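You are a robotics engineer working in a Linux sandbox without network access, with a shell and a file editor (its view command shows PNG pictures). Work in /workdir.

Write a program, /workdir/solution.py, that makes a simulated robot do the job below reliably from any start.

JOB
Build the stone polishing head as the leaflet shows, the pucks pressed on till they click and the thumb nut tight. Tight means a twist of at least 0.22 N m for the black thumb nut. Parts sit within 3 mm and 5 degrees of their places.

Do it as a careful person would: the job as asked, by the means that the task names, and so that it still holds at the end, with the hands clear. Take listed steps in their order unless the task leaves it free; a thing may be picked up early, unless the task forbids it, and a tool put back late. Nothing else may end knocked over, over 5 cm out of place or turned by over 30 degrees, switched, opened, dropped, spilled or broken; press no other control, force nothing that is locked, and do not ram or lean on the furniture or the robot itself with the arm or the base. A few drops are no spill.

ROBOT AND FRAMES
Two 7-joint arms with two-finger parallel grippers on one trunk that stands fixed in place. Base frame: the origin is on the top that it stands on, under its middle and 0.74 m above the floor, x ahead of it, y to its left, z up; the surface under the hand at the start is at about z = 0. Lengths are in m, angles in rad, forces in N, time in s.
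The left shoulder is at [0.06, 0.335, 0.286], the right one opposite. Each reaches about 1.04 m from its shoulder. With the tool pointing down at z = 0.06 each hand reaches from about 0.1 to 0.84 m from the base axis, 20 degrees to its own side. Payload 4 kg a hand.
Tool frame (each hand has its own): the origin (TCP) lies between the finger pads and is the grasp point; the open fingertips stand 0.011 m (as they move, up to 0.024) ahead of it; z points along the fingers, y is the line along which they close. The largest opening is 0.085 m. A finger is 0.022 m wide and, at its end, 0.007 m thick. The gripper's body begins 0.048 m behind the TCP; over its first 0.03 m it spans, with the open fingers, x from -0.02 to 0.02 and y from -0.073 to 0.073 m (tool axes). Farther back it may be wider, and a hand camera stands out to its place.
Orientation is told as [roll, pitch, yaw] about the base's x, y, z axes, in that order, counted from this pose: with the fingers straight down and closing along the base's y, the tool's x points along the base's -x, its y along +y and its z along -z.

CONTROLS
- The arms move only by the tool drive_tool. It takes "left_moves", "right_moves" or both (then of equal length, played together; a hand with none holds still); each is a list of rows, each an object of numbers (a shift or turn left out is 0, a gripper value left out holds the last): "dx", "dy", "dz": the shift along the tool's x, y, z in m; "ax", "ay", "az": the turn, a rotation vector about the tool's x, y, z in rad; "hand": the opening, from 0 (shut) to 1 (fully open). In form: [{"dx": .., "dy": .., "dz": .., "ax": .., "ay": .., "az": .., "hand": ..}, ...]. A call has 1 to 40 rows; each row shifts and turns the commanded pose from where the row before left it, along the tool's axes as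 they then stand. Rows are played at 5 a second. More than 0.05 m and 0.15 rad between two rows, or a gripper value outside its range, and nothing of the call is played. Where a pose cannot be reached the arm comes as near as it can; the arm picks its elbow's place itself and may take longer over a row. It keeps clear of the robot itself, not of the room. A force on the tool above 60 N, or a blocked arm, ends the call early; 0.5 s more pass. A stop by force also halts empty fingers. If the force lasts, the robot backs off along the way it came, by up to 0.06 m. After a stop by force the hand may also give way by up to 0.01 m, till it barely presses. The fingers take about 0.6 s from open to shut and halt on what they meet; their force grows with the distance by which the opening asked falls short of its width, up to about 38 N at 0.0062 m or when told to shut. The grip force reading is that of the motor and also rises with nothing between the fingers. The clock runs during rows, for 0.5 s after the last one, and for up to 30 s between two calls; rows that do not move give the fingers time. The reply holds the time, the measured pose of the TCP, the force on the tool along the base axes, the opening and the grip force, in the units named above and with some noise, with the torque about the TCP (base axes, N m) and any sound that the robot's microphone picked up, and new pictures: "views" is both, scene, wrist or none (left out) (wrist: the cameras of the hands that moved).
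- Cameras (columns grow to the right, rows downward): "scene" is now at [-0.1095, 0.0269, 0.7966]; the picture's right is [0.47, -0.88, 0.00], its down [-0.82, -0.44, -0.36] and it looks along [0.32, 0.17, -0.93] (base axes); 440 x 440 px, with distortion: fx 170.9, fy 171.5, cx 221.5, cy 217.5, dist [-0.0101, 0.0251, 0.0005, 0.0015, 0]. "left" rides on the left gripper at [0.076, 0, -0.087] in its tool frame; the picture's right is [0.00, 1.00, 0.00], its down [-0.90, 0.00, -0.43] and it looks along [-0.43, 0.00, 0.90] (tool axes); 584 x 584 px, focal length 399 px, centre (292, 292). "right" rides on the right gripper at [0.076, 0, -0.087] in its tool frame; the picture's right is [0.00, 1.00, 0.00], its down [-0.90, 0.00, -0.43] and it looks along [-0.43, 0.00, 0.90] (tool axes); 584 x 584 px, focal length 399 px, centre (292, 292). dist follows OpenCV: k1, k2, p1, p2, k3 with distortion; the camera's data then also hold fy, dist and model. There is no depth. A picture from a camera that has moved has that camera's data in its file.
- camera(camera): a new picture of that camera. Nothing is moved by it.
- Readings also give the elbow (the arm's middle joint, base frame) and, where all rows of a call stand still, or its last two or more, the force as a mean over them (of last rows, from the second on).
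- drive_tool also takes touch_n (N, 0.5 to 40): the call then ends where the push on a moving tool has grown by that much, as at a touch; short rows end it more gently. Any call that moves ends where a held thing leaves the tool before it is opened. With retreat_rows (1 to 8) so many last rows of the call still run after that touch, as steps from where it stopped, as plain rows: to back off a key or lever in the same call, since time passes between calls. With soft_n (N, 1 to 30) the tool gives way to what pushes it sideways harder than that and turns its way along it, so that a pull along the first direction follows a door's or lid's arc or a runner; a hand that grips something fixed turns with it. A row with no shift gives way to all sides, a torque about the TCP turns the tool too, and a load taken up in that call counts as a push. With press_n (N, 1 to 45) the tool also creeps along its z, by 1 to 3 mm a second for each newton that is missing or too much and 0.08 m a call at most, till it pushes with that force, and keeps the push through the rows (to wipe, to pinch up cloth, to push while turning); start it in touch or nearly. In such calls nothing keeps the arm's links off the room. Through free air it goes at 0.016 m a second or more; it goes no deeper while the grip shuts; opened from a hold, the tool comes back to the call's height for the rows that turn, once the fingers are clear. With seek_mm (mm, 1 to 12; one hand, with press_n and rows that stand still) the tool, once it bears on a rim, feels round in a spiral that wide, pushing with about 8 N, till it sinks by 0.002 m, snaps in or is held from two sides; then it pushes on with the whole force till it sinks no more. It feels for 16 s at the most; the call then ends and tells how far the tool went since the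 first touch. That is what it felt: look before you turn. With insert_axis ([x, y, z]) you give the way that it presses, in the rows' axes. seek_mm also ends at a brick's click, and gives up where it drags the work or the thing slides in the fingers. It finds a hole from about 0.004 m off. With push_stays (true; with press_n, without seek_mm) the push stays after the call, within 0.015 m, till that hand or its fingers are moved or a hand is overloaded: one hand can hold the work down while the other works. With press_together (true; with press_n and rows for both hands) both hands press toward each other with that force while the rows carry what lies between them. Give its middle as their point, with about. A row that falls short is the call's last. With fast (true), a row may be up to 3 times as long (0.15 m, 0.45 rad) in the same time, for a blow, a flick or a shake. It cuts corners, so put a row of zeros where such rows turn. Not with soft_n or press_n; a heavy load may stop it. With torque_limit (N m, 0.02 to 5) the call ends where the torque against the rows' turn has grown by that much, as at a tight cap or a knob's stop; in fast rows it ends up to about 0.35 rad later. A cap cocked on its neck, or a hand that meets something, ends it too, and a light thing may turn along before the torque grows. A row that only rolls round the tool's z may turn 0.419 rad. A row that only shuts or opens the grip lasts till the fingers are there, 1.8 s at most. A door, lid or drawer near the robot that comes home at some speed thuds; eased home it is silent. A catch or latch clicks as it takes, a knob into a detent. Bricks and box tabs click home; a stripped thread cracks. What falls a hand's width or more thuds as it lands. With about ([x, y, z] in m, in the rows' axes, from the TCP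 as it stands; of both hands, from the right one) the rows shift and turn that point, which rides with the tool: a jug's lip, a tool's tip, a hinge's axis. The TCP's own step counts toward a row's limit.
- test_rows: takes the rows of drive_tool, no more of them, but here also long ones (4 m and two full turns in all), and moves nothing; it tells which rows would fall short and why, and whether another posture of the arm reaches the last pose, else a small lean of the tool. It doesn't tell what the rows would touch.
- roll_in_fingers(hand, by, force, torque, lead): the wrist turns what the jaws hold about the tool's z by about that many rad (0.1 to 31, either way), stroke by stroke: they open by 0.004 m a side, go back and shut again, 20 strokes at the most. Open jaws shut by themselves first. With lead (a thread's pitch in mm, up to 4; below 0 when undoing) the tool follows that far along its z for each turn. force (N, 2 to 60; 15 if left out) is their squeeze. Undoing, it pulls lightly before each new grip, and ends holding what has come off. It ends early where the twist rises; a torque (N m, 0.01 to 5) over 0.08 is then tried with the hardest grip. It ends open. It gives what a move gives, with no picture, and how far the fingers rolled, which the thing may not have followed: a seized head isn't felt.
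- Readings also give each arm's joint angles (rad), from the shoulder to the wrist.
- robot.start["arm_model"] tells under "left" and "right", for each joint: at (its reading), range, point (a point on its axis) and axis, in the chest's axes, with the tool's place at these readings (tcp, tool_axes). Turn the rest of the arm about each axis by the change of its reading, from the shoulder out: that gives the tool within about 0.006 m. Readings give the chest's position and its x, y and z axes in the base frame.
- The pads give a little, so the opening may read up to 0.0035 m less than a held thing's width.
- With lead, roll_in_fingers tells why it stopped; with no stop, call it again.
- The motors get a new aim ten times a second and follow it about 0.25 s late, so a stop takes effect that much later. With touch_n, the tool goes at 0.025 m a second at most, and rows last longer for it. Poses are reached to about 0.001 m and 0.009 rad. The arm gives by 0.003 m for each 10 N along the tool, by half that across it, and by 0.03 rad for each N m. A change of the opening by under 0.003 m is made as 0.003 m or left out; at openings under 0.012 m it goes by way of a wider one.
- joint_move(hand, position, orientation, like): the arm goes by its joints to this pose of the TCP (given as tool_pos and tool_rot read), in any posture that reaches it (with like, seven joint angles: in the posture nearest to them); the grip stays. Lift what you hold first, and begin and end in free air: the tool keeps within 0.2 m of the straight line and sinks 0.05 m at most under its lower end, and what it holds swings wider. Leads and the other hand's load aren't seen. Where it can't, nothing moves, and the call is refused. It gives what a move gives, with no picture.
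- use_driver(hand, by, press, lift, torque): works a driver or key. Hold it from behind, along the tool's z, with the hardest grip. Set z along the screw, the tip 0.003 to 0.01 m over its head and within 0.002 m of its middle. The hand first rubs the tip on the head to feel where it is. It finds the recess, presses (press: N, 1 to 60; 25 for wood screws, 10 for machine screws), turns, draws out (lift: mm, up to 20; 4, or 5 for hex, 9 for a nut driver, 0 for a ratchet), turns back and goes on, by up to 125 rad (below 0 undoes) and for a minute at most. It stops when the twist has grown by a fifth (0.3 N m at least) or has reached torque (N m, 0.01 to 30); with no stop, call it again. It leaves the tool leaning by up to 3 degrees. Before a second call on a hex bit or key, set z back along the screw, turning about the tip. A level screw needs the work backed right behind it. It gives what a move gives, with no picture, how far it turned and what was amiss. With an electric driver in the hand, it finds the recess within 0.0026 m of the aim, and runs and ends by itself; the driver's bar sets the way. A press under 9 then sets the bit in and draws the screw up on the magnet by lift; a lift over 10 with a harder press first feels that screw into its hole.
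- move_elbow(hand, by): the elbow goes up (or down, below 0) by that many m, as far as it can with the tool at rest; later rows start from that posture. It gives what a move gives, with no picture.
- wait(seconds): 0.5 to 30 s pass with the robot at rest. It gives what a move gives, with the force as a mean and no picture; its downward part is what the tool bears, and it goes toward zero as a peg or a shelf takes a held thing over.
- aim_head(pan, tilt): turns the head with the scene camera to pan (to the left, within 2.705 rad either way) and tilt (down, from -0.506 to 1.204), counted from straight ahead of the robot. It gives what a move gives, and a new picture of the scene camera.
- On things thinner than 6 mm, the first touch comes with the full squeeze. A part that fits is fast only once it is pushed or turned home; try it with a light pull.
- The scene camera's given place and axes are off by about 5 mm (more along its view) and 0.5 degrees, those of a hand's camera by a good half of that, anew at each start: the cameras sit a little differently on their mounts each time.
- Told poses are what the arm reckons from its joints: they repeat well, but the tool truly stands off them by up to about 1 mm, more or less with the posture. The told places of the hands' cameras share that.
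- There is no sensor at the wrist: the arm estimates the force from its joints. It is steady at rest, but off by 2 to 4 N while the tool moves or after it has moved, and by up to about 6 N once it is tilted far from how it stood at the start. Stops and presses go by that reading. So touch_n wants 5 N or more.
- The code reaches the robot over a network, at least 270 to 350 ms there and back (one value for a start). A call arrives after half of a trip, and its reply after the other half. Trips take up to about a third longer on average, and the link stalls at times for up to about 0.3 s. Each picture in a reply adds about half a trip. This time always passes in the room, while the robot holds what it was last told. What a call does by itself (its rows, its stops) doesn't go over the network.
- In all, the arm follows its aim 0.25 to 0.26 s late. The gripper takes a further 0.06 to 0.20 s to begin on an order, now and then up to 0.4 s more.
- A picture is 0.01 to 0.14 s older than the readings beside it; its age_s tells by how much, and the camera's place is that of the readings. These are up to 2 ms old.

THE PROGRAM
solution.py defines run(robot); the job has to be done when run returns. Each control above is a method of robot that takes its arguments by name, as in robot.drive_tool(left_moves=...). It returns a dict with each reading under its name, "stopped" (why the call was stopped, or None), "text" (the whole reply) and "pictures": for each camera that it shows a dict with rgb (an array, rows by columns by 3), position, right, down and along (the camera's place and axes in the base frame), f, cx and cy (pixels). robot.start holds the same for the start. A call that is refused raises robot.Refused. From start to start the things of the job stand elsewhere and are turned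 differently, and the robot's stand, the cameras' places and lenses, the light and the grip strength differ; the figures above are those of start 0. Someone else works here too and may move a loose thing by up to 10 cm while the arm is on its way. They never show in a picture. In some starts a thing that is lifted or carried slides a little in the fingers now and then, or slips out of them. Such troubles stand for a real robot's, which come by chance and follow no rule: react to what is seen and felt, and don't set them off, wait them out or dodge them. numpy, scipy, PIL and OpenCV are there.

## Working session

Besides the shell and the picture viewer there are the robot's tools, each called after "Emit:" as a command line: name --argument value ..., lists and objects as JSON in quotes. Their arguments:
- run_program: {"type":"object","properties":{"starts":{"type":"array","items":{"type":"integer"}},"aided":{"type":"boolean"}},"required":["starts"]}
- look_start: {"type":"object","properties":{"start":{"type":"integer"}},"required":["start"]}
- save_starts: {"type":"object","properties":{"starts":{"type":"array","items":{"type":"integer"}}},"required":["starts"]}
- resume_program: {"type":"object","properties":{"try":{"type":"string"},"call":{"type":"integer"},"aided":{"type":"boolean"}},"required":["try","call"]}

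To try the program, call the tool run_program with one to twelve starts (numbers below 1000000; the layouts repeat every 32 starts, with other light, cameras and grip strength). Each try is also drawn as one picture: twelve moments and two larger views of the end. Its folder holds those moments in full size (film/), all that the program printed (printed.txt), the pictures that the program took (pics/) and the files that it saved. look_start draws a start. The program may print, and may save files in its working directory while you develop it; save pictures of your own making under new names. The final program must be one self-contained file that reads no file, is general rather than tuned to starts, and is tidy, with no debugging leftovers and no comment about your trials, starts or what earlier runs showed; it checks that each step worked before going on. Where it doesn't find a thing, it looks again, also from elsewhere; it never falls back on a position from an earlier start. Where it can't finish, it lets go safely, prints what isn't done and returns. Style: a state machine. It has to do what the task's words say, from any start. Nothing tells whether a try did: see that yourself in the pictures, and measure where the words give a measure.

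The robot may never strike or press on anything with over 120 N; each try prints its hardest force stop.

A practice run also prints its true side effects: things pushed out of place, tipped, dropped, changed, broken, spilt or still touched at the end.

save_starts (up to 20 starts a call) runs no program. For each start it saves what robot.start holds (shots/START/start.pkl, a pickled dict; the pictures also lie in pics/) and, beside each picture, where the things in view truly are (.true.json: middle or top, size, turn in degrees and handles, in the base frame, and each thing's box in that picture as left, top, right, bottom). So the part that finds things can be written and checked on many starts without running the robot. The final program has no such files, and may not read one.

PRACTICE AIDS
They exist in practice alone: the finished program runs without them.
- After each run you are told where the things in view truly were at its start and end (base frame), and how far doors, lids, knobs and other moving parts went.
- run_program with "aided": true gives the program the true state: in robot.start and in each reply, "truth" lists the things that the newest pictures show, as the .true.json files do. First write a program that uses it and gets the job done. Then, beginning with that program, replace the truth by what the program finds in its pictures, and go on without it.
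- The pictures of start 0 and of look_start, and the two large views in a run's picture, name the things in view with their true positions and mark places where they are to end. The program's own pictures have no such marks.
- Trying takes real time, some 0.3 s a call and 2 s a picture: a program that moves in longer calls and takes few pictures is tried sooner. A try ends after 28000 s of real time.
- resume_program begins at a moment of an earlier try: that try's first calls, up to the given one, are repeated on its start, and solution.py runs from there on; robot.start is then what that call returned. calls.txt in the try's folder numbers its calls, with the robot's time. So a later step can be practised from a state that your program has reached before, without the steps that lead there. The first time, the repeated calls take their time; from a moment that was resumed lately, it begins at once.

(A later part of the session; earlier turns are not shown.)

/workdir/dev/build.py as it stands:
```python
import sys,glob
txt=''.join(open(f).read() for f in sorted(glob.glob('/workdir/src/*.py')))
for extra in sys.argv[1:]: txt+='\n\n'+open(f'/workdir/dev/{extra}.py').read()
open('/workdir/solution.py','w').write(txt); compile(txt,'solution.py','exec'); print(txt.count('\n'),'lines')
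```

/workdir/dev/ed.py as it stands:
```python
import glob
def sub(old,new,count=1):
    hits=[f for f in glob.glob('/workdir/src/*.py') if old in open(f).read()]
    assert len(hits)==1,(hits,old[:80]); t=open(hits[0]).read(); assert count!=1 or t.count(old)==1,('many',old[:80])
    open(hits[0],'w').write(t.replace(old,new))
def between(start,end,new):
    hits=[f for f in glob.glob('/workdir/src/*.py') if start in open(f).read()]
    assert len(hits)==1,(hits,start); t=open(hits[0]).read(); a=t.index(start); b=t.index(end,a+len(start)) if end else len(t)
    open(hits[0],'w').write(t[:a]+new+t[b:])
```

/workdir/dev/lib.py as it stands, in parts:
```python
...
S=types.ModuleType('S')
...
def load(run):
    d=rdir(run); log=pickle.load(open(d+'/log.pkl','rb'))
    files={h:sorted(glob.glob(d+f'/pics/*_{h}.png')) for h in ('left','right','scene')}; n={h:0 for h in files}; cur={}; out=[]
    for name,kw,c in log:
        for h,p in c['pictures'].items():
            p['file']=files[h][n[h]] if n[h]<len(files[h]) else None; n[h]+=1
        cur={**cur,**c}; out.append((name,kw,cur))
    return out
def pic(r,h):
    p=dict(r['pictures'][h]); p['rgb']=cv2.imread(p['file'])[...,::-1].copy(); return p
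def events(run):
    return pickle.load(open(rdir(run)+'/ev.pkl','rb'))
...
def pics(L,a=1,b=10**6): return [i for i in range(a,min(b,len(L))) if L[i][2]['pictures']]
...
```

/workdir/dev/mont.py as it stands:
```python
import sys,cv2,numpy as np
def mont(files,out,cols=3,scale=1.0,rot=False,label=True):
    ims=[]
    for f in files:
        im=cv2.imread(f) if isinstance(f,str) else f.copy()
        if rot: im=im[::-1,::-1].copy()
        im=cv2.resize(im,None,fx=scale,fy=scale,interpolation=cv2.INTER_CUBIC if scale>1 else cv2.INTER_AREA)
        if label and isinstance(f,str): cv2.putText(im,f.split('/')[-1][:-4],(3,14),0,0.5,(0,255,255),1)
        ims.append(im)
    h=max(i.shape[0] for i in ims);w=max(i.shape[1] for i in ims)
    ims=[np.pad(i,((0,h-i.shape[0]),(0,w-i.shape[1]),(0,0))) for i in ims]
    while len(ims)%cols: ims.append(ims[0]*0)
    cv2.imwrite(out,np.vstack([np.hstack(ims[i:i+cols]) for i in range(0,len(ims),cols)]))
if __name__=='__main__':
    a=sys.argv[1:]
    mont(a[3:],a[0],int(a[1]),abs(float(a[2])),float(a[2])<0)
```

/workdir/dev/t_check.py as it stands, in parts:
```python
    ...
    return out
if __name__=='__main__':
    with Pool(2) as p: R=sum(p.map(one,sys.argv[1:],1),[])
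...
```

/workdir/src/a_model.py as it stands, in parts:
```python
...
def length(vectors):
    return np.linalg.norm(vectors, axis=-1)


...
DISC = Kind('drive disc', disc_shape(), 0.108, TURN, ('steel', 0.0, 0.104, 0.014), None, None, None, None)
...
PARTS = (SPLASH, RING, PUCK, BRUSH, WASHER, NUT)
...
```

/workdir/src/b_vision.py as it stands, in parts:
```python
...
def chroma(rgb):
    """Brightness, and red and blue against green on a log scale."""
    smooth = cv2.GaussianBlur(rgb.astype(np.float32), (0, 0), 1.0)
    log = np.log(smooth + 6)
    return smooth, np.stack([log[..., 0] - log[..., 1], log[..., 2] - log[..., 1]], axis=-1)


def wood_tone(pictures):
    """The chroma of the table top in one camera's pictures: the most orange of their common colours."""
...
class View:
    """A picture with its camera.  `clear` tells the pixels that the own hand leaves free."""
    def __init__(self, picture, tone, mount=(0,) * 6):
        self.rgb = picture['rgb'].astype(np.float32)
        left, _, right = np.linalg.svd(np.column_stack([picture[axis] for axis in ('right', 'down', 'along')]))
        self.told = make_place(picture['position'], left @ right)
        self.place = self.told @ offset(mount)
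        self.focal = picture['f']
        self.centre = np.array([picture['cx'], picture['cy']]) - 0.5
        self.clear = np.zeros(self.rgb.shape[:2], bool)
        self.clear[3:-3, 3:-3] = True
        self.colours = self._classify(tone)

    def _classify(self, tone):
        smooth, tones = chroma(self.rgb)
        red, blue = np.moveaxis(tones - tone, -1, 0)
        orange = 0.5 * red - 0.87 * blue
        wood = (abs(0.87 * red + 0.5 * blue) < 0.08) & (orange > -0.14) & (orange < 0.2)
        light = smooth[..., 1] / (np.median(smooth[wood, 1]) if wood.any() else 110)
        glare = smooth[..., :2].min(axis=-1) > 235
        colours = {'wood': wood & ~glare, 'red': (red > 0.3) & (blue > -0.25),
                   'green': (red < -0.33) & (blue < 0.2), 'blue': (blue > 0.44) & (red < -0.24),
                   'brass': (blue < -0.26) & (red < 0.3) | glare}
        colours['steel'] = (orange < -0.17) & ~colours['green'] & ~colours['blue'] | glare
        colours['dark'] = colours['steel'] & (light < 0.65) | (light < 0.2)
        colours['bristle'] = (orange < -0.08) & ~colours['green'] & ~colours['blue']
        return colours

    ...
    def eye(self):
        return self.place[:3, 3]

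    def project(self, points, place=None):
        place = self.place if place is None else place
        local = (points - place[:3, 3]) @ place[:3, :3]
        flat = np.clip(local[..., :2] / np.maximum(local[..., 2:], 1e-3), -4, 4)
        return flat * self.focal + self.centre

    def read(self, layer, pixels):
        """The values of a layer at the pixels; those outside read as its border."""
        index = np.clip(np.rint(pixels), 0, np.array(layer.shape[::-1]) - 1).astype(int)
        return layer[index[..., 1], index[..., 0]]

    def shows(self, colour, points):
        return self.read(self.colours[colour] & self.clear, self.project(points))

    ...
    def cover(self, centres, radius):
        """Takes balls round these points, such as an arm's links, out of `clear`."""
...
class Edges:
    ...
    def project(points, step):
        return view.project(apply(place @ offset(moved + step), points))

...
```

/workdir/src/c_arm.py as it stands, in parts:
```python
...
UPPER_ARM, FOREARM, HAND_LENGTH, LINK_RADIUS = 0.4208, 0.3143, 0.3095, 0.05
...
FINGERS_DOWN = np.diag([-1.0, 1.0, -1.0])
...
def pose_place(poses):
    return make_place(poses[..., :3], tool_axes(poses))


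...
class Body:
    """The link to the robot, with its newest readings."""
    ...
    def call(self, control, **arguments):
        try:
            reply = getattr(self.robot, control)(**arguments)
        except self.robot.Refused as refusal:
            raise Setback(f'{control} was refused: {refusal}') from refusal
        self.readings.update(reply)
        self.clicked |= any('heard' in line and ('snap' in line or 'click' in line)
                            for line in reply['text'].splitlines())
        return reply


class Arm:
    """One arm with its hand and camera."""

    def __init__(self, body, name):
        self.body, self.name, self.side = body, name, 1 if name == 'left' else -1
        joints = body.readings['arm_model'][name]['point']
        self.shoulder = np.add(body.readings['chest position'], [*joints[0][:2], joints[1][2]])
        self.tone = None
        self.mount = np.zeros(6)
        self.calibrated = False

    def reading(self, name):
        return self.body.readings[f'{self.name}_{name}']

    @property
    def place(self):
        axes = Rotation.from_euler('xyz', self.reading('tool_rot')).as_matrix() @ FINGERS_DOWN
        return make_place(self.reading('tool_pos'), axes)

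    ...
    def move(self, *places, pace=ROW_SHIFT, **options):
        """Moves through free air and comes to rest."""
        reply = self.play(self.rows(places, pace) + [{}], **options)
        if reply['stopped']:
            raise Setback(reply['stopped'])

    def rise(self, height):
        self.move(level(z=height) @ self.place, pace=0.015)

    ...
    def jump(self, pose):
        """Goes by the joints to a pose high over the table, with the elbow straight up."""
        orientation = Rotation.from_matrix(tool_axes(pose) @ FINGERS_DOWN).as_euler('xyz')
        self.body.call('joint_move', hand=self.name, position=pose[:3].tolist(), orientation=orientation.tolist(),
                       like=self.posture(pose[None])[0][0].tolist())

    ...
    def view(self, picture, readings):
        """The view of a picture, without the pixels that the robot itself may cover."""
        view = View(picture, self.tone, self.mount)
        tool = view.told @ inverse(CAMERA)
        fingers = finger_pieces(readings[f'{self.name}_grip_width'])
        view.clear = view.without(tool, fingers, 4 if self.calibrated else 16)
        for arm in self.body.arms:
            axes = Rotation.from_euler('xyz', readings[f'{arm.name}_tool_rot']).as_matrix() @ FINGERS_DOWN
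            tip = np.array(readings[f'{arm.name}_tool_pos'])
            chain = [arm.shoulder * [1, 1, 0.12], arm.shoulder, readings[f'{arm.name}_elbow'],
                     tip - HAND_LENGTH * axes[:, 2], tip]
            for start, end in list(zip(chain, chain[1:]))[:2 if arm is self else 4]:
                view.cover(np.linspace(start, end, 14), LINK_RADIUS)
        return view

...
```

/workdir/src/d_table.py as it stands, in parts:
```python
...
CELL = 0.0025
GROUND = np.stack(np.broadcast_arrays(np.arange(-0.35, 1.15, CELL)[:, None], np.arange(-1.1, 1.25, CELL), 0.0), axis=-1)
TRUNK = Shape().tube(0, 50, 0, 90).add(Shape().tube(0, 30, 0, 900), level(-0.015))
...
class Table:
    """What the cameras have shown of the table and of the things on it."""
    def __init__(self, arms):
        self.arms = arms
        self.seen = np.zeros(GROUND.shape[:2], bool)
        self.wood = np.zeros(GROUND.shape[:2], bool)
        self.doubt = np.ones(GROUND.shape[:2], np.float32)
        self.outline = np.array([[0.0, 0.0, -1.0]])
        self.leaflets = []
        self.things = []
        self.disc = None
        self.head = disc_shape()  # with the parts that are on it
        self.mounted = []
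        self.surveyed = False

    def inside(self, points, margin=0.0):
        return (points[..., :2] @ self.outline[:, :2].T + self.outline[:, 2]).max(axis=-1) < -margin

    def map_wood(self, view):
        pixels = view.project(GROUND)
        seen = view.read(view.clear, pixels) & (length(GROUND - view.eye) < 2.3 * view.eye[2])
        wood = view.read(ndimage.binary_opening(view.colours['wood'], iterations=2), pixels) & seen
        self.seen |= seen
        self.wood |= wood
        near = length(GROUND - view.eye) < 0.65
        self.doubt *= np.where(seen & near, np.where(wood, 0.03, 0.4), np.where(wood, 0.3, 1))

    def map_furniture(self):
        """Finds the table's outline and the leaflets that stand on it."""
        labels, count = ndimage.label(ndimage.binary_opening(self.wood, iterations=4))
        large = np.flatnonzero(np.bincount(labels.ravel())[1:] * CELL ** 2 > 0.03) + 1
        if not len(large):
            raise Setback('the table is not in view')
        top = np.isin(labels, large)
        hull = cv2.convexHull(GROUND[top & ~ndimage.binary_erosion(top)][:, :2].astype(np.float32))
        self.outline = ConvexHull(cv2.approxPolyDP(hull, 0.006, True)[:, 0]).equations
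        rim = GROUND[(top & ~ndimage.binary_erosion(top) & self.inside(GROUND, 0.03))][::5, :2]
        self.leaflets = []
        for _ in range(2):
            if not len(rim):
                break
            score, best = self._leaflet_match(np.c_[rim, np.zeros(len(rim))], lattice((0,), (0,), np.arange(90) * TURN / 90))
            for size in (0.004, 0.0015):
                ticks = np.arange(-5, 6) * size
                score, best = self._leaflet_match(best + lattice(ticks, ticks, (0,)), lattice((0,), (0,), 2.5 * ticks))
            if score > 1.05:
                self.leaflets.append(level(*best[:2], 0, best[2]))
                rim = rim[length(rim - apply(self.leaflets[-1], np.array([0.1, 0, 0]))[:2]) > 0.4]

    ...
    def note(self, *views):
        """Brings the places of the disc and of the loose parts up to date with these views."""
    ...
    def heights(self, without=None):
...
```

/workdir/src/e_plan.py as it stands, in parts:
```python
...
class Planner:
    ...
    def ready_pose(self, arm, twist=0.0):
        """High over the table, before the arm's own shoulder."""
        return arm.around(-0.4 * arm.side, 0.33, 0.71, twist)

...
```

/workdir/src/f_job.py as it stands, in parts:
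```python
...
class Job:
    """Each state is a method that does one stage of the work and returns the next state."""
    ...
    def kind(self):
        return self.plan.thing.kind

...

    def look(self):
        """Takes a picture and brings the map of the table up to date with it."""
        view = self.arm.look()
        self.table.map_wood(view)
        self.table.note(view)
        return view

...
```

View /workdir/runs/018_start58/film.png

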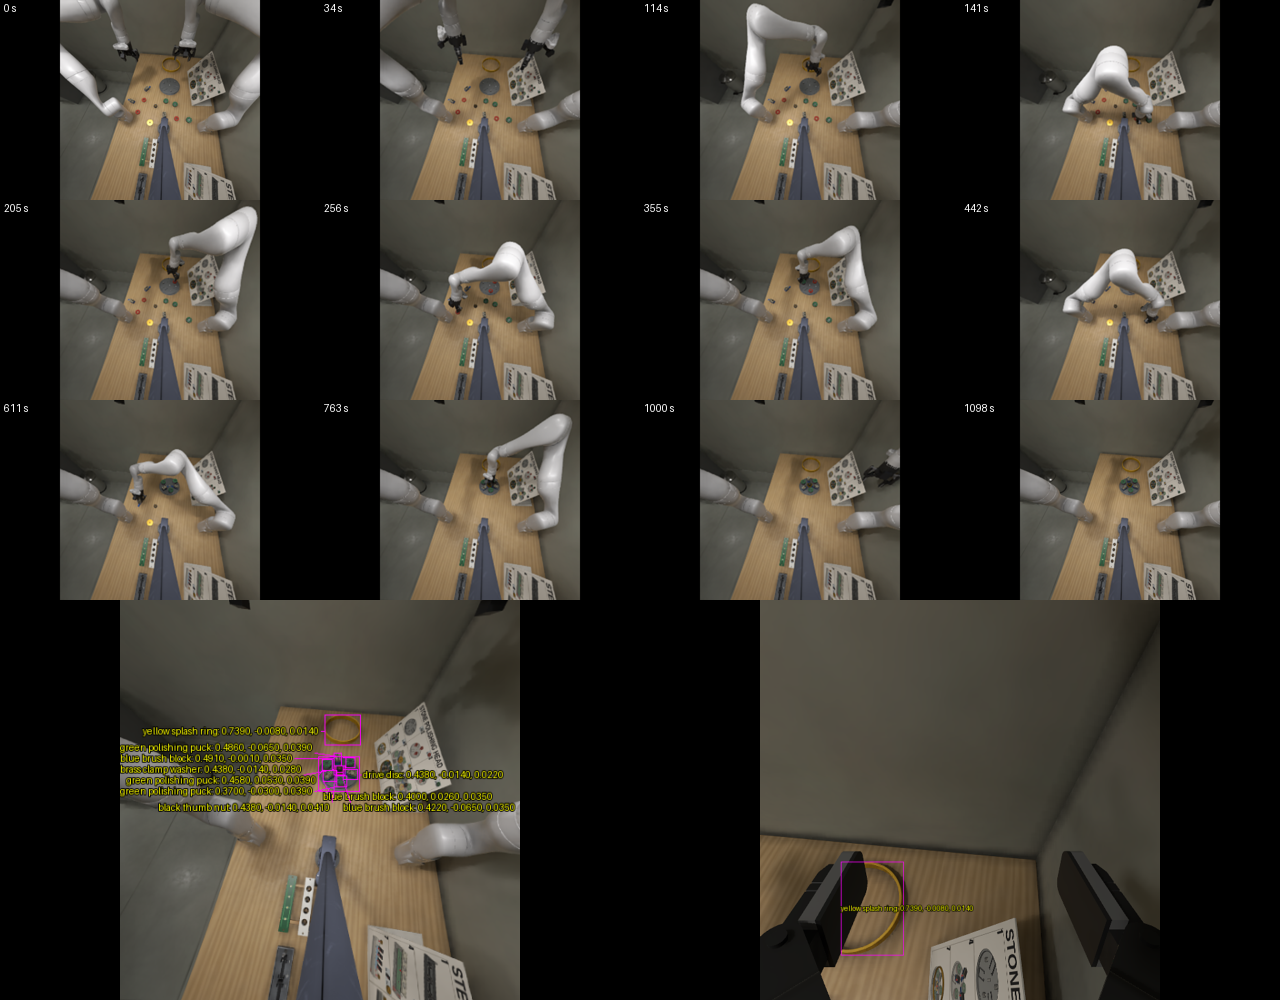

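```bash
cd /workdir/dev; cat > maps.py <<'EOF'
from lib import *
def survey_views(run):
    L=load(run);E=events(run);ST=[e for e in E if e[0]=='state']; d=ST[1][3]
    class R: start=L[0][2]
    b=S.Body(R); views=[]
    for a in b.arms: a.tone=d['tones'][a.name]
    for i in pics(L,1,ST[1][1]):
        r=L[i][2];h=list(r['pictures'])[0];a=b.arms[h=='right']; views.append(a.view(pic(r,h),r))
    return b,views,L,E
def picture(tb,L=None,sc=0.55):
    im=np.zeros(tb.seen.shape+(3,),'u1'); im[tb.seen]=(90,90,90); im[tb.wood]=(80,150,200)
    ins=tb.inside(S.GROUND); im[cv2.morphologyEx(ins.astype('u1'),cv2.MORPH_GRADIENT,np.ones((4,4)))>0]=(0,0,255)
    h=tb.heights(); im[h>0]=(im[h>0]*0.5+np.array([0,120,0])).astype('u1')
    return cv2.resize(im[::-1,::-1],None,fx=sc,fy=sc,interpolation=cv2.INTER_AREA)
if __name__=='__main__':
    ims=[]
    for run in sys.argv[1:]:
        b,views,L,E=survey_views(run); tb=S.Table(b.arms)
        for v in views: tb.map_wood(v)
        tb.map_furniture(); tb.note(*views)
        im=picture(tb); cv2.putText(im,run,(3,16),0,0.6,(0,255,255),2); ims.append(im)
    mont(ims,'m.png',3)
EOF
python3 maps.py 18:58 18:37 18:43 18:53 14:2 18:36
```

```text
(no output)
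```

View /workdir/dev/m.png

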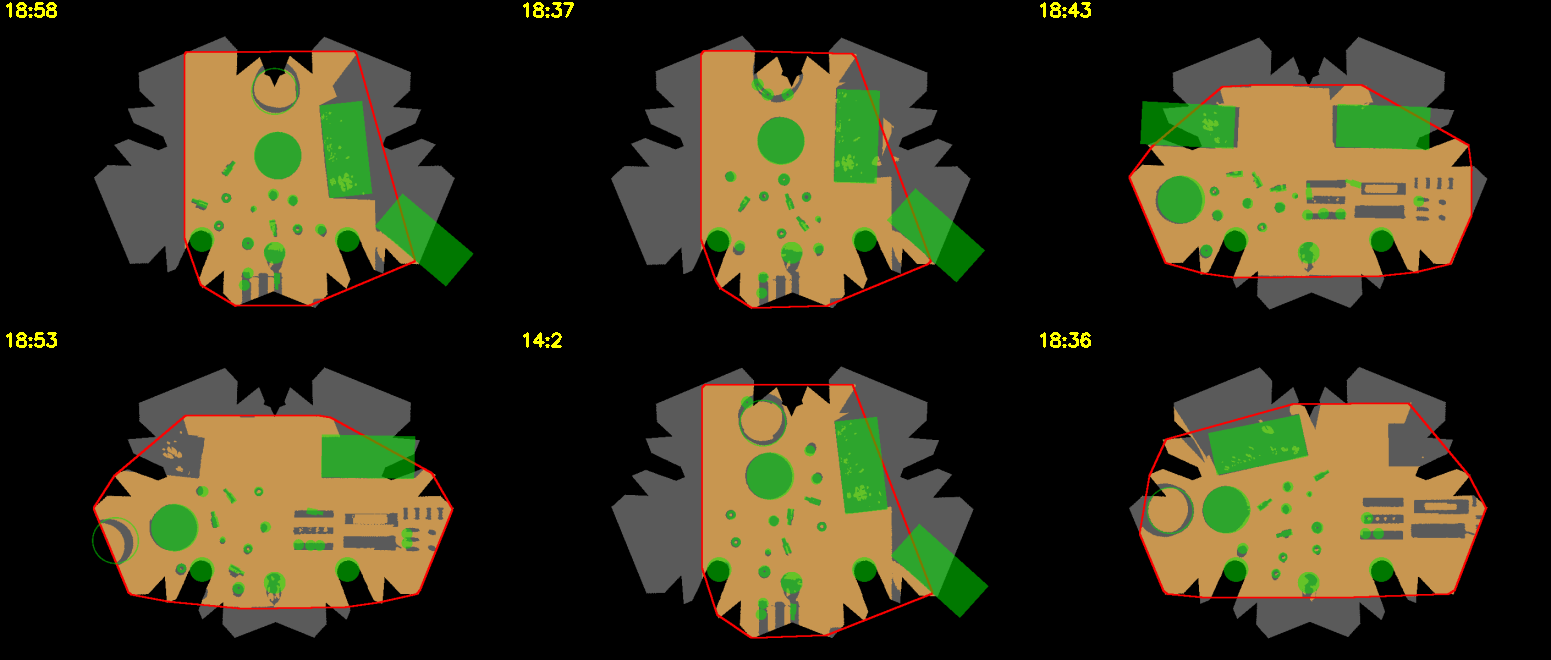

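```bash
cd /workdir/dev; cat > t_wall.py <<'EOF'
from maps import *
ims=[]
for run,ks in (('18:58',(4,5,6,7)),('18:37',(4,5,6,7))):
    b,views,L,E=survey_views(run)
    # the views that put wood beyond y=-0.47
    sel=sorted(range(len(views)),key=lambda k:-(views[k].shows('wood',S.GROUND[::4,::4])&(S.GROUND[::4,::4,1]<-0.47)).sum())[:2]
    for k in sel:
        v=views[k]; im=v.rgb[...,::-1].astype('u1').copy(); m=v.colours['wood']
        im[cv2.morphologyEx(cv2.medianBlur(m.astype('u1'),5),cv2.MORPH_GRADIENT,np.ones((2,2)))>0]=(0,255,0); ims.append(cv2.resize(im,None,fx=.65,fy=.65,interpolation=cv2.INTER_AREA))
        G=S.GROUND[::4,::4]; w=v.shows('wood',G); px=v.project(G); sm,t=S.chroma(v.rgb); tone=b.arms[k>=4].tone
        for name,mask in (('wall',w&(G[...,1]<-0.47)),('table',w&(abs(G[...,1])<0.4))):
            p=np.rint(px[mask]).astype(int)
            if len(p): print(run,k,name,len(p),'G',np.percentile(sm[p[:,1],p[:,0],1],[5,25,50,95]).round(),'orange',np.percentile(t[p[:,1],p[:,0]]@[.5,-.87],[5,50,95]).round(2))
    print([ (a.tone.round(2), round(a.tone@[.5,-.87],2)) for a in b.arms])
mont(ims,'m.png',4)
EOF
python3 t_wall.py
```

```text
18:58 1 wall 99 G [41. 51. 52. 57.] orange [0.22 0.26 0.29]
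18:58 1 table 1519 G [102. 127. 140. 157.] orange [0.27 0.34 0.39]
18:58 2 wall 41 G [39. 50. 57. 72.] orange [0.21 0.28 0.3 ]
18:58 2 table 2468 G [ 89. 127. 143. 161.] orange [0.27 0.34 0.38]
[(array([ 0.19, -0.32], dtype=float32), np.float64(0.38)), (array([ 0.14, -0.31], dtype=float32), np.float64(0.34))]
18:37 1 wall 97 G [47. 61. 63. 67.] orange [0.19 0.23 0.26]
18:37 1 table 1608 G [122. 145. 158. 175.] orange [0.24 0.3  0.35]
18:37 2 wall 51 G [43. 49. 55. 71.] orange [0.17 0.25 0.27]
18:37 2 table 2564 G [ 89. 128. 141. 159.] orange [0.24 0.3  0.35]
[(array([ 0.11, -0.27], dtype=float32), np.float64(0.29)), (array([ 0.11, -0.29], dtype=float32), np.float64(0.31))]
```

View /workdir/dev/m.png

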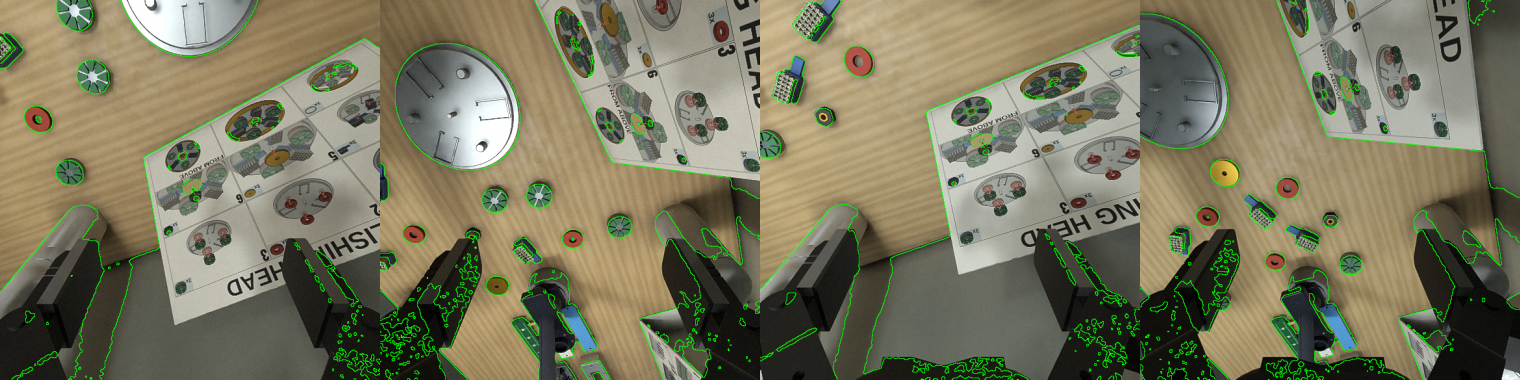

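```bash
cd /workdir/dev; python3 - <<'EOF'
from lib import *
r=pickle.load(open('../shots/11/start.pkl','rb')); p=r['pictures']['scene']; print({k:(v if k!='rgb' else v.shape) for k,v in p.items()}); print([k for k in r if 'head' in k], r.get('head pan, tilt'))
for s in range(32):
    r=pickle.load(open(f'../shots/{s}/start.pkl','rb')); p=r['pictures']['scene']
    if s%6==0: print(s,np.round(p['position'],3),round(p['f']),np.round(p.get('dist'),3),p.get('model'),r.get('head pan, tilt'))
EOF
cat > probe_head.py <<'EOF'
def run(robot):
    job=Job(robot); out=[]
    arms=sorted(job.body.arms,key=lambda arm: arm.side*arm.place[1,3])
    for arm in arms: arm.rise(max(0.36-arm.place[2,3],0))
    for arm in arms: arm.jump(job.planner.ready_pose(arm,-2.35))
    for arm in arms:
        out.append(arm.picture())
        for twist in (-0.78,0.78,2.35):
            arm.move(pose_place(job.planner.ready_pose(arm,twist))); out.append(arm.picture())
    for pan in (-2.2,-1.2,0,1.2,2.2):
        r=job.body.call('aim_head',pan=pan,tilt=1.05); out.append((r['pictures']['scene'],dict(job.body.readings)))
    import pickle
    pickle.dump([(p,{k:v for k,v in r.items() if k!='pictures'}) for p,r in out],open('probe.pkl','wb'))
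EOF
cd ..; python3 dev/build.py probe_head
```

```text
{'position': array([-0.1147,  0.0571,  0.811 ]), 'right': array([ 0.783, -0.622,  0.   ]), 'down': array([-0.5165, -0.6502, -0.5571]), 'along': array([ 0.3465,  0.4362, -0.8304]), 'f': 196.6, 'cx': 221.5, 'cy': 217.5, 'fy': 197.3, 'dist': array([-0.0101,  0.0251,  0.0005,  0.0015,  0.    ]), 'model': 'radial', 'age_s': 0.033, 'rgb': (440, 440, 3)}
['head pan, tilt'] [0.901, 0.979]
0 [-0.11   0.027  0.797] 171 [-0.01   0.025  0.     0.002  0.   ] radial [0.489, 1.201]
6 [-0.105  0.031  0.801] 221 [-0.01   0.025  0.     0.002  0.   ] radial [0.511, 1.124]
12 [-0.111  0.034  0.798] 186 [-0.01   0.025  0.     0.002  0.   ] radial [0.611, 1.169]
18 [-0.103  0.018  0.799] 171 [-0.01   0.025  0.     0.002  0.   ] radial [0.302, 1.161]
24 [-0.103  0.047  0.808] 225 [-0.01   0.025  0.     0.002  0.   ] radial [0.688, 0.988]
30 [-0.103  0.03   0.802] 171 [-0.01   0.025  0.     0.002  0.   ] radial [0.492, 1.105]
1878 lines
```

Emit:
run_program --starts '[43,58,41,60,37,53]' --aided true

```text
start 43: the program ran to its end; ended at 52 s after 23 calls; force stops 0; side effects: none; picture: runs/019_start43/film.png
truly, at the start (base frame, m): drive disc middle [0.244, 0.584, 0.022], turned -93.0 degrees; red cushion ring middle [-0.055, 0.382, 0.005], turned 86.0 degrees; red cushion ring middle [0.281, 0.425, 0.005], turned -88.0 degrees; red cushion ring middle [0.119, 0.213, 0.005], turned 23.0 degrees; blue brush block middle [0.359, 0.34, 0.017], turned -84.0 degrees; blue brush block middle [0.296, 0.138, 0.017], turned -79.0 degrees; blue brush block middle [0.328, 0.238, 0.017], turned -153.0 degrees; brass clamp washer middle [0.002, 0.467, 0.005], turned 61.0 degrees; yellow splash ring middle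 [0.189, 0.885, 0.014], turned 39.0 degrees; green polishing puck middle [0.23, 0.275, 0.011], turned 13.0 degrees; green polishing puck middle [0.211, 0.135, 0.011], turned -178.0 degrees; black thumb nut middle [0.257, 0.057, 0.008], turned -87.0 degrees; polishing head leaflet middle [0.576, 0.525, 0.133], turned -93.0 degrees; blue lens middle [0.314, -0.075, 0.013], turned -90.0 degrees; white reflector middle [0.242, -0.075, 0.015], turned -90.0 degrees; parts rest middle [0.242, -0.075, 0.005], turned -90.0 degrees
truly, at the end (base frame, m): drive disc middle [0.244, 0.584, 0.022], turned -93.0 degrees; red cushion ring middle [-0.055, 0.382, 0.005], turned 86.0 degrees; red cushion ring middle [0.281, 0.425, 0.005], turned -88.0 degrees; red cushion ring middle [0.119, 0.213, 0.005], turned 23.0 degrees; blue brush block middle [0.359, 0.34, 0.017], turned -84.0 degrees; blue brush block middle [0.296, 0.138, 0.017], turned -79.0 degrees; blue brush block middle [0.328, 0.238, 0.017], turned -153.0 degrees; brass clamp washer middle [0.002, 0.467, 0.005], turned 61.0 degrees; yellow splash ring middle [0.189, 0.885, 0.014], turned 39.0 degrees; green polishing puck middle [0.23, 0.275, 0.011], turned 13.0 degrees; green polishing puck middle [0.211, 0.135, 0.011], turned -178.0 degrees; green polishing puck middle [0.176, 0.408, 0.011], turned 1.0 degrees; black thumb nut middle [0.257, 0.057, 0.008], turned -87.0 degrees; step light leaflet middle [0.569, -0.32, 0.133], turned -90.0 degrees; step light cover middle [0.295, -0.32, 0.017], turned -90.0 degrees; blue lens middle [0.314, -0.075, 0.013], turned -90.0 degrees

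start 58: the program ran to its end; ended at 63 s after 23 calls; force stops 0; side effects: none; picture: runs/019_start58/film.png
truly, at the start (base frame, m): drive disc middle [0.439, -0.015, 0.022], turned -16.0 degrees; red cushion ring middle [0.122, 0.252, 0.005], turned 167.0 degrees; red cushion ring middle [0.105, -0.105, 0.005], turned -29.0 degrees; red cushion ring middle [0.249, 0.219, 0.005], turned -64.0 degrees; blue brush block middle [0.383, 0.207, 0.017], turned 143.0 degrees; blue brush block middle [0.224, 0.341, 0.017], turned -111.0 degrees; blue brush block middle [0.11, 0.003, 0.017], turned 13.0 degrees; brass clamp washer middle [0.042, 0.124, 0.005], turned -30.0 degrees; yellow splash ring middle [0.739, -0.008, 0.014], turned 124.0 degrees; green polishing puck middle [0.261, 0.006, 0.011], turned -82.0 degrees; green polishing puck middle [0.238, -0.083, 0.011], turned -113.0 degrees; green polishing puck middle [0.105, -0.212, 0.011], turned 80.0 degrees; black thumb nut middle [0.199, 0.098, 0.008], turned 9.0 degrees; polishing head leaflet middle [0.466, -0.317, 0.133], turned -174.0 degrees
truly, at the end (base frame, m): drive disc middle [0.439, -0.015, 0.022], turned -16.0 degrees; red cushion ring middle [0.122, 0.252, 0.005], turned 167.0 degrees; red cushion ring middle [0.105, -0.105, 0.005], turned -29.0 degrees; red cushion ring middle [0.249, 0.219, 0.005], turned -64.0 degrees; blue brush block middle [0.383, 0.207, 0.017], turned 143.0 degrees; blue brush block middle [0.224, 0.341, 0.017], turned -111.0 degrees; blue brush block middle [0.11, 0.003, 0.017], turned 13.0 degrees; brass clamp washer middle [0.042, 0.124, 0.005], turned -30.0 degrees; yellow splash ring middle [0.739, -0.008, 0.014], turned 124.0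 degrees; green polishing puck middle [0.261, 0.006, 0.011], turned -82.0 degrees; green polishing puck middle [0.238, -0.083, 0.011], turned -113.0 degrees; green polishing puck middle [0.105, -0.212, 0.011], turned 80.0 degrees; black thumb nut middle [0.199, 0.098, 0.008], turned 9.0 degrees; polishing head leaflet middle [0.466, -0.317, 0.133], turned -174.0 degrees

start 41: the program ran to its end; ended at 50 s after 23 calls; force stops 0; side effects: none; picture: runs/019_start41/film.png
truly, at the start (base frame, m): drive disc middle [0.429, 0.229, 0.022], turned -121.0 degrees; red cushion ring middle [0.187, 0.152, 0.005], turned -26.0 degrees; red cushion ring middle [0.298, 0.36, 0.005], turned -105.0 degrees; red cushion ring middle [0.128, 0.202, 0.005], turned 71.0 degrees; blue brush block middle [0.215, -0.137, 0.017], turned -106.0 degrees; blue brush block middle [0.051, -0.114, 0.017], turned -105.0 degrees; blue brush block middle [0.345, -0.036, 0.017], turned 31.0 degrees; brass clamp washer middle [0.13, -0.218, 0.005], turned -68.0 degrees; yellow splash ring middle [0.627, 0.404, 0.014], turned 44.0 degrees; green polishing puck middle [0.29, 0.069, 0.011], turned 167.0 degrees; green polishing puck middle [0.228, 0.015, 0.011], turned 138.0 degrees; green polishing puck middle [0.012, 0.205, 0.011], turned 155.0 degrees; black thumb nut middle [0.149, -0.023, 0.008], turned -119.0 degrees; polishing head leaflet middle [0.538, -0.054, 0.133], turned -134.0 degrees
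truly, at the end (base frame, m): drive disc middle [0.429, 0.229, 0.022], turned -121.0 degrees; red cushion ring middle [0.187, 0.152, 0.005], turned -26.0 degrees; red cushion ring middle [0.298, 0.36, 0.005], turned -105.0 degrees; red cushion ring middle [0.128, 0.202, 0.005], turned 71.0 degrees; blue brush block middle [0.215, -0.137, 0.017], turned -106.0 degrees; blue brush block middle [0.051, -0.114, 0.017], turned -105.0 degrees; blue brush block middle [0.345, -0.036, 0.017], turned 31.0 degrees; brass clamp washer middle [0.13, -0.218, 0.005], turned -68.0 degrees; yellow splash ring middle [0.627, 0.404, 0.014], turned 44.0 degrees; green polishing puck middle [0.29, 0.069, 0.011], turned 167.0 degrees; green polishing puck middle [0.228, 0.015, 0.011], turned 138.0 degrees; green polishing puck middle [0.012, 0.205, 0.011], turned 155.0 degrees; black thumb nut middle [0.149, -0.023, 0.008], turned -119.0 degrees; polishing head leaflet middle [0.538, -0.054, 0.133], turned -134.0 degrees

start 60: the program ran to its end; ended at 51 s after 23 calls; force stops 0; side effects: none; picture: runs/019_start60/film.png
truly, at the start (base frame, m): drive disc middle [0.31, 0.614, 0.022], turned -95.0 degrees; red cushion ring middle [0.468, 0.261, 0.005], turned -144.0 degrees; blue brush block middle [0.057, 0.595, 0.017], turned 37.0 degrees; blue brush block middle [0.488, 0.343, 0.017], turned -169.0 degrees; blue brush block middle [0.462, 0.423, 0.017], turned 148.0 degrees; brass clamp washer middle [0.023, 0.431, 0.005], turned 41.0 degrees; yellow splash ring middle [0.26, 0.903, 0.014], turned 43.0 degrees; green polishing puck middle [0.313, 0.44, 0.011], turned 38.0 degrees; green polishing puck middle [0.333, 0.238, 0.011], turned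 67.0 degrees; green polishing puck middle [0.135, 0.262, 0.011], turned 98.0 degrees; black thumb nut middle [0.345, 0.314, 0.008], turned -160.0 degrees; blue lens middle [0.364, -0.025, 0.013], turned -90.0 degrees; white reflector middle [0.292, -0.025, 0.015], turned -90.0 degrees; parts rest middle [0.292, -0.025, 0.005], turned -90.0 degrees; green lamp board middle [0.22, -0.025, 0.012], turned -90.0 degrees; step light cover middle [0.345, -0.27, 0.017], turned -90.0 degrees
truly, at the end (base frame, m): drive disc middle [0.31, 0.614, 0.022], turned -95.0 degrees; red cushion ring middle [0.164, 0.416, 0.005], turned 120.0 degrees; red cushion ring middle [0.468, 0.261, 0.005], turned -144.0 degrees; blue brush block middle [0.057, 0.595, 0.017], turned 37.0 degrees; blue brush block middle [0.488, 0.343, 0.017], turned -169.0 degrees; blue brush block middle [0.462, 0.423, 0.017], turned 148.0 degrees; brass clamp washer middle [0.023, 0.431, 0.005], turned 41.0 degrees; yellow splash ring middle [0.26, 0.903, 0.014], turned 43.0 degrees; green polishing puck middle [0.313, 0.44, 0.011], turned 38.0 degrees; green polishing puck middle [0.333, 0.238, 0.011], turned 67.0 degrees; green polishing puck middle [0.135, 0.262, 0.011], turned 98.0 degrees; black thumb nut middle [0.345, 0.314, 0.008], turned -160.0 degrees; step light cover middle [0.345, -0.27, 0.017], turned -90.0 degrees; step light leaflet middle [0.619, -0.27, 0.133], turned -90.0 degrees; step light housing middle [0.24, -0.27, 0.029], turned -90.0 degrees; blue lens middle [0.364, -0.025, 0.013], turned -90.0 degrees

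start 37: the program ran to its end; ended at 53 s after 23 calls; force stops 0; side effects: none; picture: runs/019_start37/film.png
truly, at the start (base frame, m): drive disc middle [0.51, 0.05, 0.022], turned 94.0 degrees; red cushion ring middle [0.258, 0.127, 0.005], turned 45.0 degrees; red cushion ring middle [0.256, -0.065, 0.005], turned -4.0 degrees; red cushion ring middle [0.092, 0.047, 0.005], turned 7.0 degrees; blue brush block middle [0.235, 0.013, 0.017], turned -160.0 degrees; blue brush block middle [0.137, -0.045, 0.017], turned -142.0 degrees; blue brush block middle [0.222, 0.218, 0.017], turned -33.0 degrees; brass clamp washer middle [0.333, 0.037, 0.005], turned -17.0 degrees; yellow splash ring middle [0.795, 0.068, 0.014], turned -113.0 degrees; green polishing puck middle [0.347, 0.277, 0.011], turned -67.0 degrees; green polishing puck middle [0.034, 0.234, 0.011], turned -32.0 degrees; green polishing puck middle [0.025, -0.12, 0.011], turned 42.0 degrees; black thumb nut middle [0.153, -0.119, 0.008], turned -139.0 degrees; polishing head leaflet middle [0.533, -0.284, 0.133], turned 178.0 degrees
truly, at the end (base frame, m): drive disc middle [0.51, 0.05, 0.022], turned 94.0 degrees; red cushion ring middle [0.258, 0.127, 0.005], turned 45.0 degrees; red cushion ring middle [0.256, -0.065, 0.005], turned -4.0 degrees; red cushion ring middle [0.092, 0.047, 0.005], turned 7.0 degrees; blue brush block middle [0.235, 0.013, 0.017], turned -160.0 degrees; blue brush block middle [0.137, -0.045, 0.017], turned -142.0 degrees; blue brush block middle [0.222, 0.218, 0.017], turned -33.0 degrees; brass clamp washer middle [0.333, 0.037, 0.005], turned -17.0 degrees; yellow splash ring middle [0.795, 0.068, 0.014], turned -113.0 degrees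; green polishing puck middle [0.347, 0.277, 0.011], turned -67.0 degrees; green polishing puck middle [0.034, 0.234, 0.011], turned -32.0 degrees; green polishing puck middle [0.025, -0.12, 0.011], turned 42.0 degrees; black thumb nut middle [0.153, -0.119, 0.008], turned -139.0 degrees; polishing head leaflet middle [0.533, -0.284, 0.133], turned 178.0 degrees

start 53: the program ran to its end; ended at 52 s after 23 calls; force stops 0; side effects: none; picture: runs/019_start53/film.png
truly, at the start (base frame, m): drive disc middle [0.249, 0.459, 0.022], turned -88.0 degrees; red cushion ring middle [0.413, 0.073, 0.005], turned 74.0 degrees; red cushion ring middle [0.152, 0.121, 0.005], turned -27.0 degrees; blue brush block middle [0.287, 0.277, 0.017], turned -165.0 degrees; blue brush block middle [0.054, 0.172, 0.017], turned 61.0 degrees; blue brush block middle [0.395, 0.209, 0.017], turned -143.0 degrees; brass clamp washer middle [-0.028, 0.164, 0.005], turned 97.0 degrees; yellow splash ring middle [0.175, 0.751, 0.014], turned -164.0 degrees; green polishing puck middle [0.414, 0.331, 0.011], turned 73.0 degrees; green polishing puck middle [0.253, 0.046, 0.011], turned 172.0 degrees; green polishing puck middle [-0.037, 0.325, 0.011], turned -116.0 degrees; black thumb nut middle [0.192, 0.237, 0.008], turned -173.0 degrees; polishing head leaflet middle [0.587, 0.538, 0.133], turned -96.0 degrees; blue lens middle [0.314, -0.175, 0.013], turned -90.0 degrees; white reflector middle [0.242, -0.175, 0.015], turned -90.0 degrees; parts rest middle [0.242, -0.175, 0.005], turned -90.0 degrees
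truly, at the end (base frame, m): drive disc middle [0.249, 0.459, 0.022], turned -88.0 degrees; red cushion ring middle [0.065, 0.421, 0.005], turned -157.0 degrees; red cushion ring middle [0.413, 0.073, 0.005], turned 74.0 degrees; red cushion ring middle [0.152, 0.121, 0.005], turned -27.0 degrees; blue brush block middle [0.287, 0.277, 0.017], turned -165.0 degrees; blue brush block middle [0.054, 0.172, 0.017], turned 61.0 degrees; blue brush block middle [0.395, 0.209, 0.017], turned -143.0 degrees; brass clamp washer middle [-0.028, 0.164, 0.005], turned 97.0 degrees; yellow splash ring middle [0.175, 0.751, 0.014], turned -164.0 degrees; green polishing puck middle [0.414, 0.331, 0.011], turned 73.0 degrees; green polishing puck middle [0.253, 0.046, 0.011], turned 172.0 degrees; green polishing puck middle [-0.037, 0.325, 0.011], turned -116.0 degrees; black thumb nut middle [0.192, 0.237, 0.008], turned -173.0 degrees; blue lens middle [0.314, -0.175, 0.013], turned -90.0 degrees; white reflector middle [0.242, -0.175, 0.015], turned -90.0 degrees; parts rest middle [0.242, -0.175, 0.005], turned -90.0 degrees
```

```bash
cd /workdir/dev; python3 - <<'EOF'
from lib import *
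ims=[]
for s in (43,58,41):
    P=pickle.load(open(f'../runs/019_start{s}/probe.pkl','rb')); sc=[p for p,r in P[8:]]; tone=S.wood_tone(sc)
    for p in sc:
        v=S.View(p,tone); im=p['rgb'][...,::-1].copy()
        im[cv2.morphologyEx(cv2.medianBlur(v.colours['wood'].astype('u1'),5),cv2.MORPH_GRADIENT,np.ones((2,2)))>0]=(0,255,0); im[v.colours['brass']]=(255,0,255)
        ims.append(cv2.resize(im,None,fx=.7,fy=.7,interpolation=cv2.INTER_AREA))
mont(ims,'m.png',5)
EOF
```

```text
(no output)
```

View /workdir/dev/m.png

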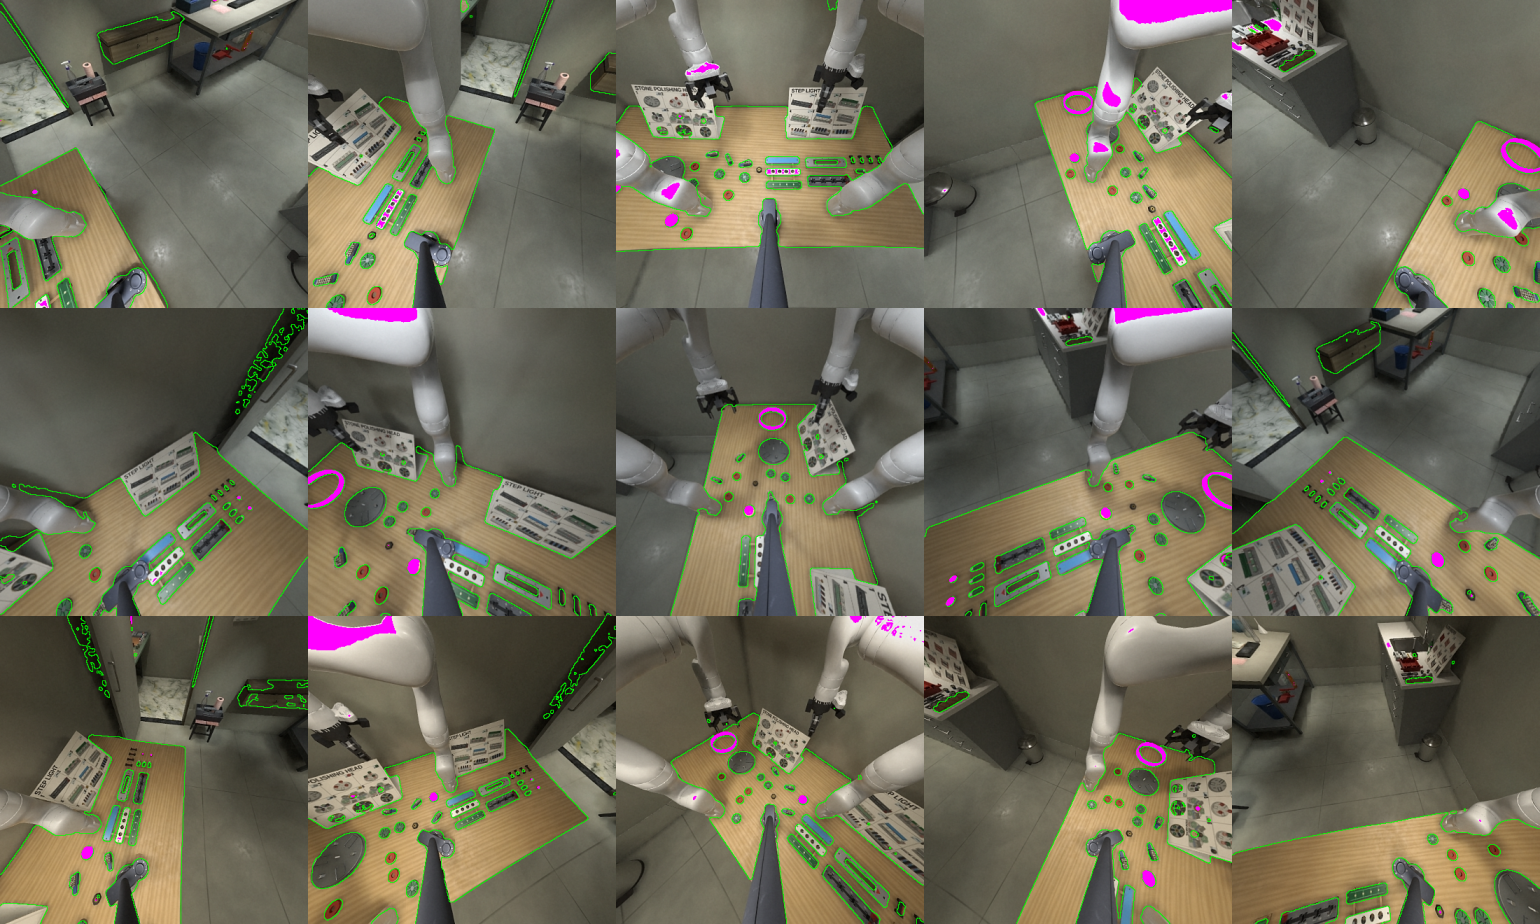

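```bash
cd /workdir; cp -r src src_018; cd dev; python3 - <<'EOF'
from ed import *
sub("""        self.rgb = picture['rgb'].astype(np.float32)
""","""        self.rgb = picture['rgb'].astype(np.float32)
        if 'dist' in picture:
            lens = np.array([[picture['f'], 0, picture['cx']], [0, picture['f'], picture['cy']], [0, 0, 1]])
            self.rgb = cv2.undistort(self.rgb, lens, np.asarray(picture['dist']))
""")
sub("""        light = smooth[..., 1] / (np.median(smooth[wood, 1]) if wood.any() else 110)
""","""        usual, bright = np.percentile(smooth[wood, 1], (50, 90)) if wood.any() else (110, 130)
        light = smooth[..., 1] / usual
""")
sub("""        colours['steel'] = (orange""","""        colours['table'] = colours['wood'] & (smooth[..., 1] > 0.55 * bright)  # A wall in shade has the hue of wood.
        colours['steel'] = (orange""")
sub("""                            for line in reply['text'].splitlines())
        return reply
""","""                            for line in reply['text'].splitlines())
        return reply

    def mask(self, view, readings, owner=None):
        \"\"\"Takes the arms out of what a view counts as clear, but for the forearm and hand that carry the camera.\"\"\"
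        for arm in self.arms:
            axes = Rotation.from_euler('xyz', readings[f'{arm.name}_tool_rot']).as_matrix() @ FINGERS_DOWN
            tip = np.array(readings[f'{arm.name}_tool_pos'])
            chain = [arm.shoulder * [1, 1, 0.12], arm.shoulder, readings[f'{arm.name}_elbow'],
                     tip - HAND_LENGTH * axes[:, 2], tip]
            for start, end in list(zip(chain, chain[1:]))[:2 if arm is owner else 4]:
                view.cover(np.linspace(start, end, 14), LINK_RADIUS)
        return view

    def look_round(self):
        \"\"\"Views of the head's camera to all sides.\"\"\"
        pictures = [self.call('aim_head', pan=pan, tilt=1.05)['pictures']['scene'] for pan in (-2.3, 2.3, 1.15, -1.15, 0)]
        tone = wood_tone(pictures)
        return [self.mask(View(picture, tone), self.readings) for picture in pictures]
""")
sub("(-2.3, 2.3, 1.15, -1.15, 0)","(-2.2, -1.1, 0, 1.1, 2.2)")
between("""        for arm in self.body.arms:
            axes = Rotation""","""    def look(self):
        return self.view""","""        return self.body.mask(view, readings, self)

""")
sub("np.arange(-0.35, 1.15, CELL)[:, None], np.arange(-1.1, 1.25, CELL)","np.arange(-0.7, 1.1, CELL)[:, None], np.arange(-1, 1.15, CELL)")
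sub("""        self.wood = np.zeros(GROUND.shape[:2], bool)
""","""        self.shown = {colour: np.zeros_like(self.seen) for colour in ('wood', 'table', *[kind.patch[0] for kind in PARTS + (DISC,)])}
""")
between("    def map_wood(self, view):","        if not len(large):","""    def map_colours(self, view):
        pixels, distances = view.project(GROUND), length(GROUND - view.eye)
        seen = view.read(view.clear, pixels) & (distances < 2.3 * view.eye[2])
        self.seen |= seen
        for colour, layer in self.shown.items():
            layer |= view.read(view.colours[colour], pixels) & seen
        wood = view.read(view.colours['wood'], pixels) & seen
        self.doubt *= np.where(seen & (distances < 0.65), np.where(wood, 0.03, 0.4), np.where(wood, 0.5, 1))

    def map_furniture(self):
        \"\"\"Finds the table's outline and the leaflets that stand on it.\"\"\"
        labels, count = ndimage.label(ndimage.binary_opening(self.shown['table'], iterations=4))
        large = np.flatnonzero(np.bincount(labels.ravel())[1:] * CELL ** 2 > 0.03) + 1
""")
EOF
grep -n "self.wood\|table.wood\|map_wood" ../src/*.py *.py | cut -c1-170
```

```text
../src/d_table.py:121:            scores = (self.wood[front_at].sum(axis=1) / np.maximum(self.seen[front_at].sum(axis=1), 20)
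../src/d_table.py:122:                      + 0.5 * self.wood[beside_at].mean(axis=1) - 3 * self.wood[back_at].mean(axis=1)
../src/d_table.py:213:        return grown((self.wood | (self.heights() > 0)).astype(np.uint8), 4) == 0
../src/f_job.py:66:        self.table.map_wood(view)
../src/f_job.py:174:            self.table.map_wood(view)
lib.py:79:            r=L[i][2];h=list(r['pictures'])[0];a=b.arms[h=='right']; tb.map_wood(a.view(pic(r,h),r))
maps.py:19:        for v in views: tb.map_wood(v)
```

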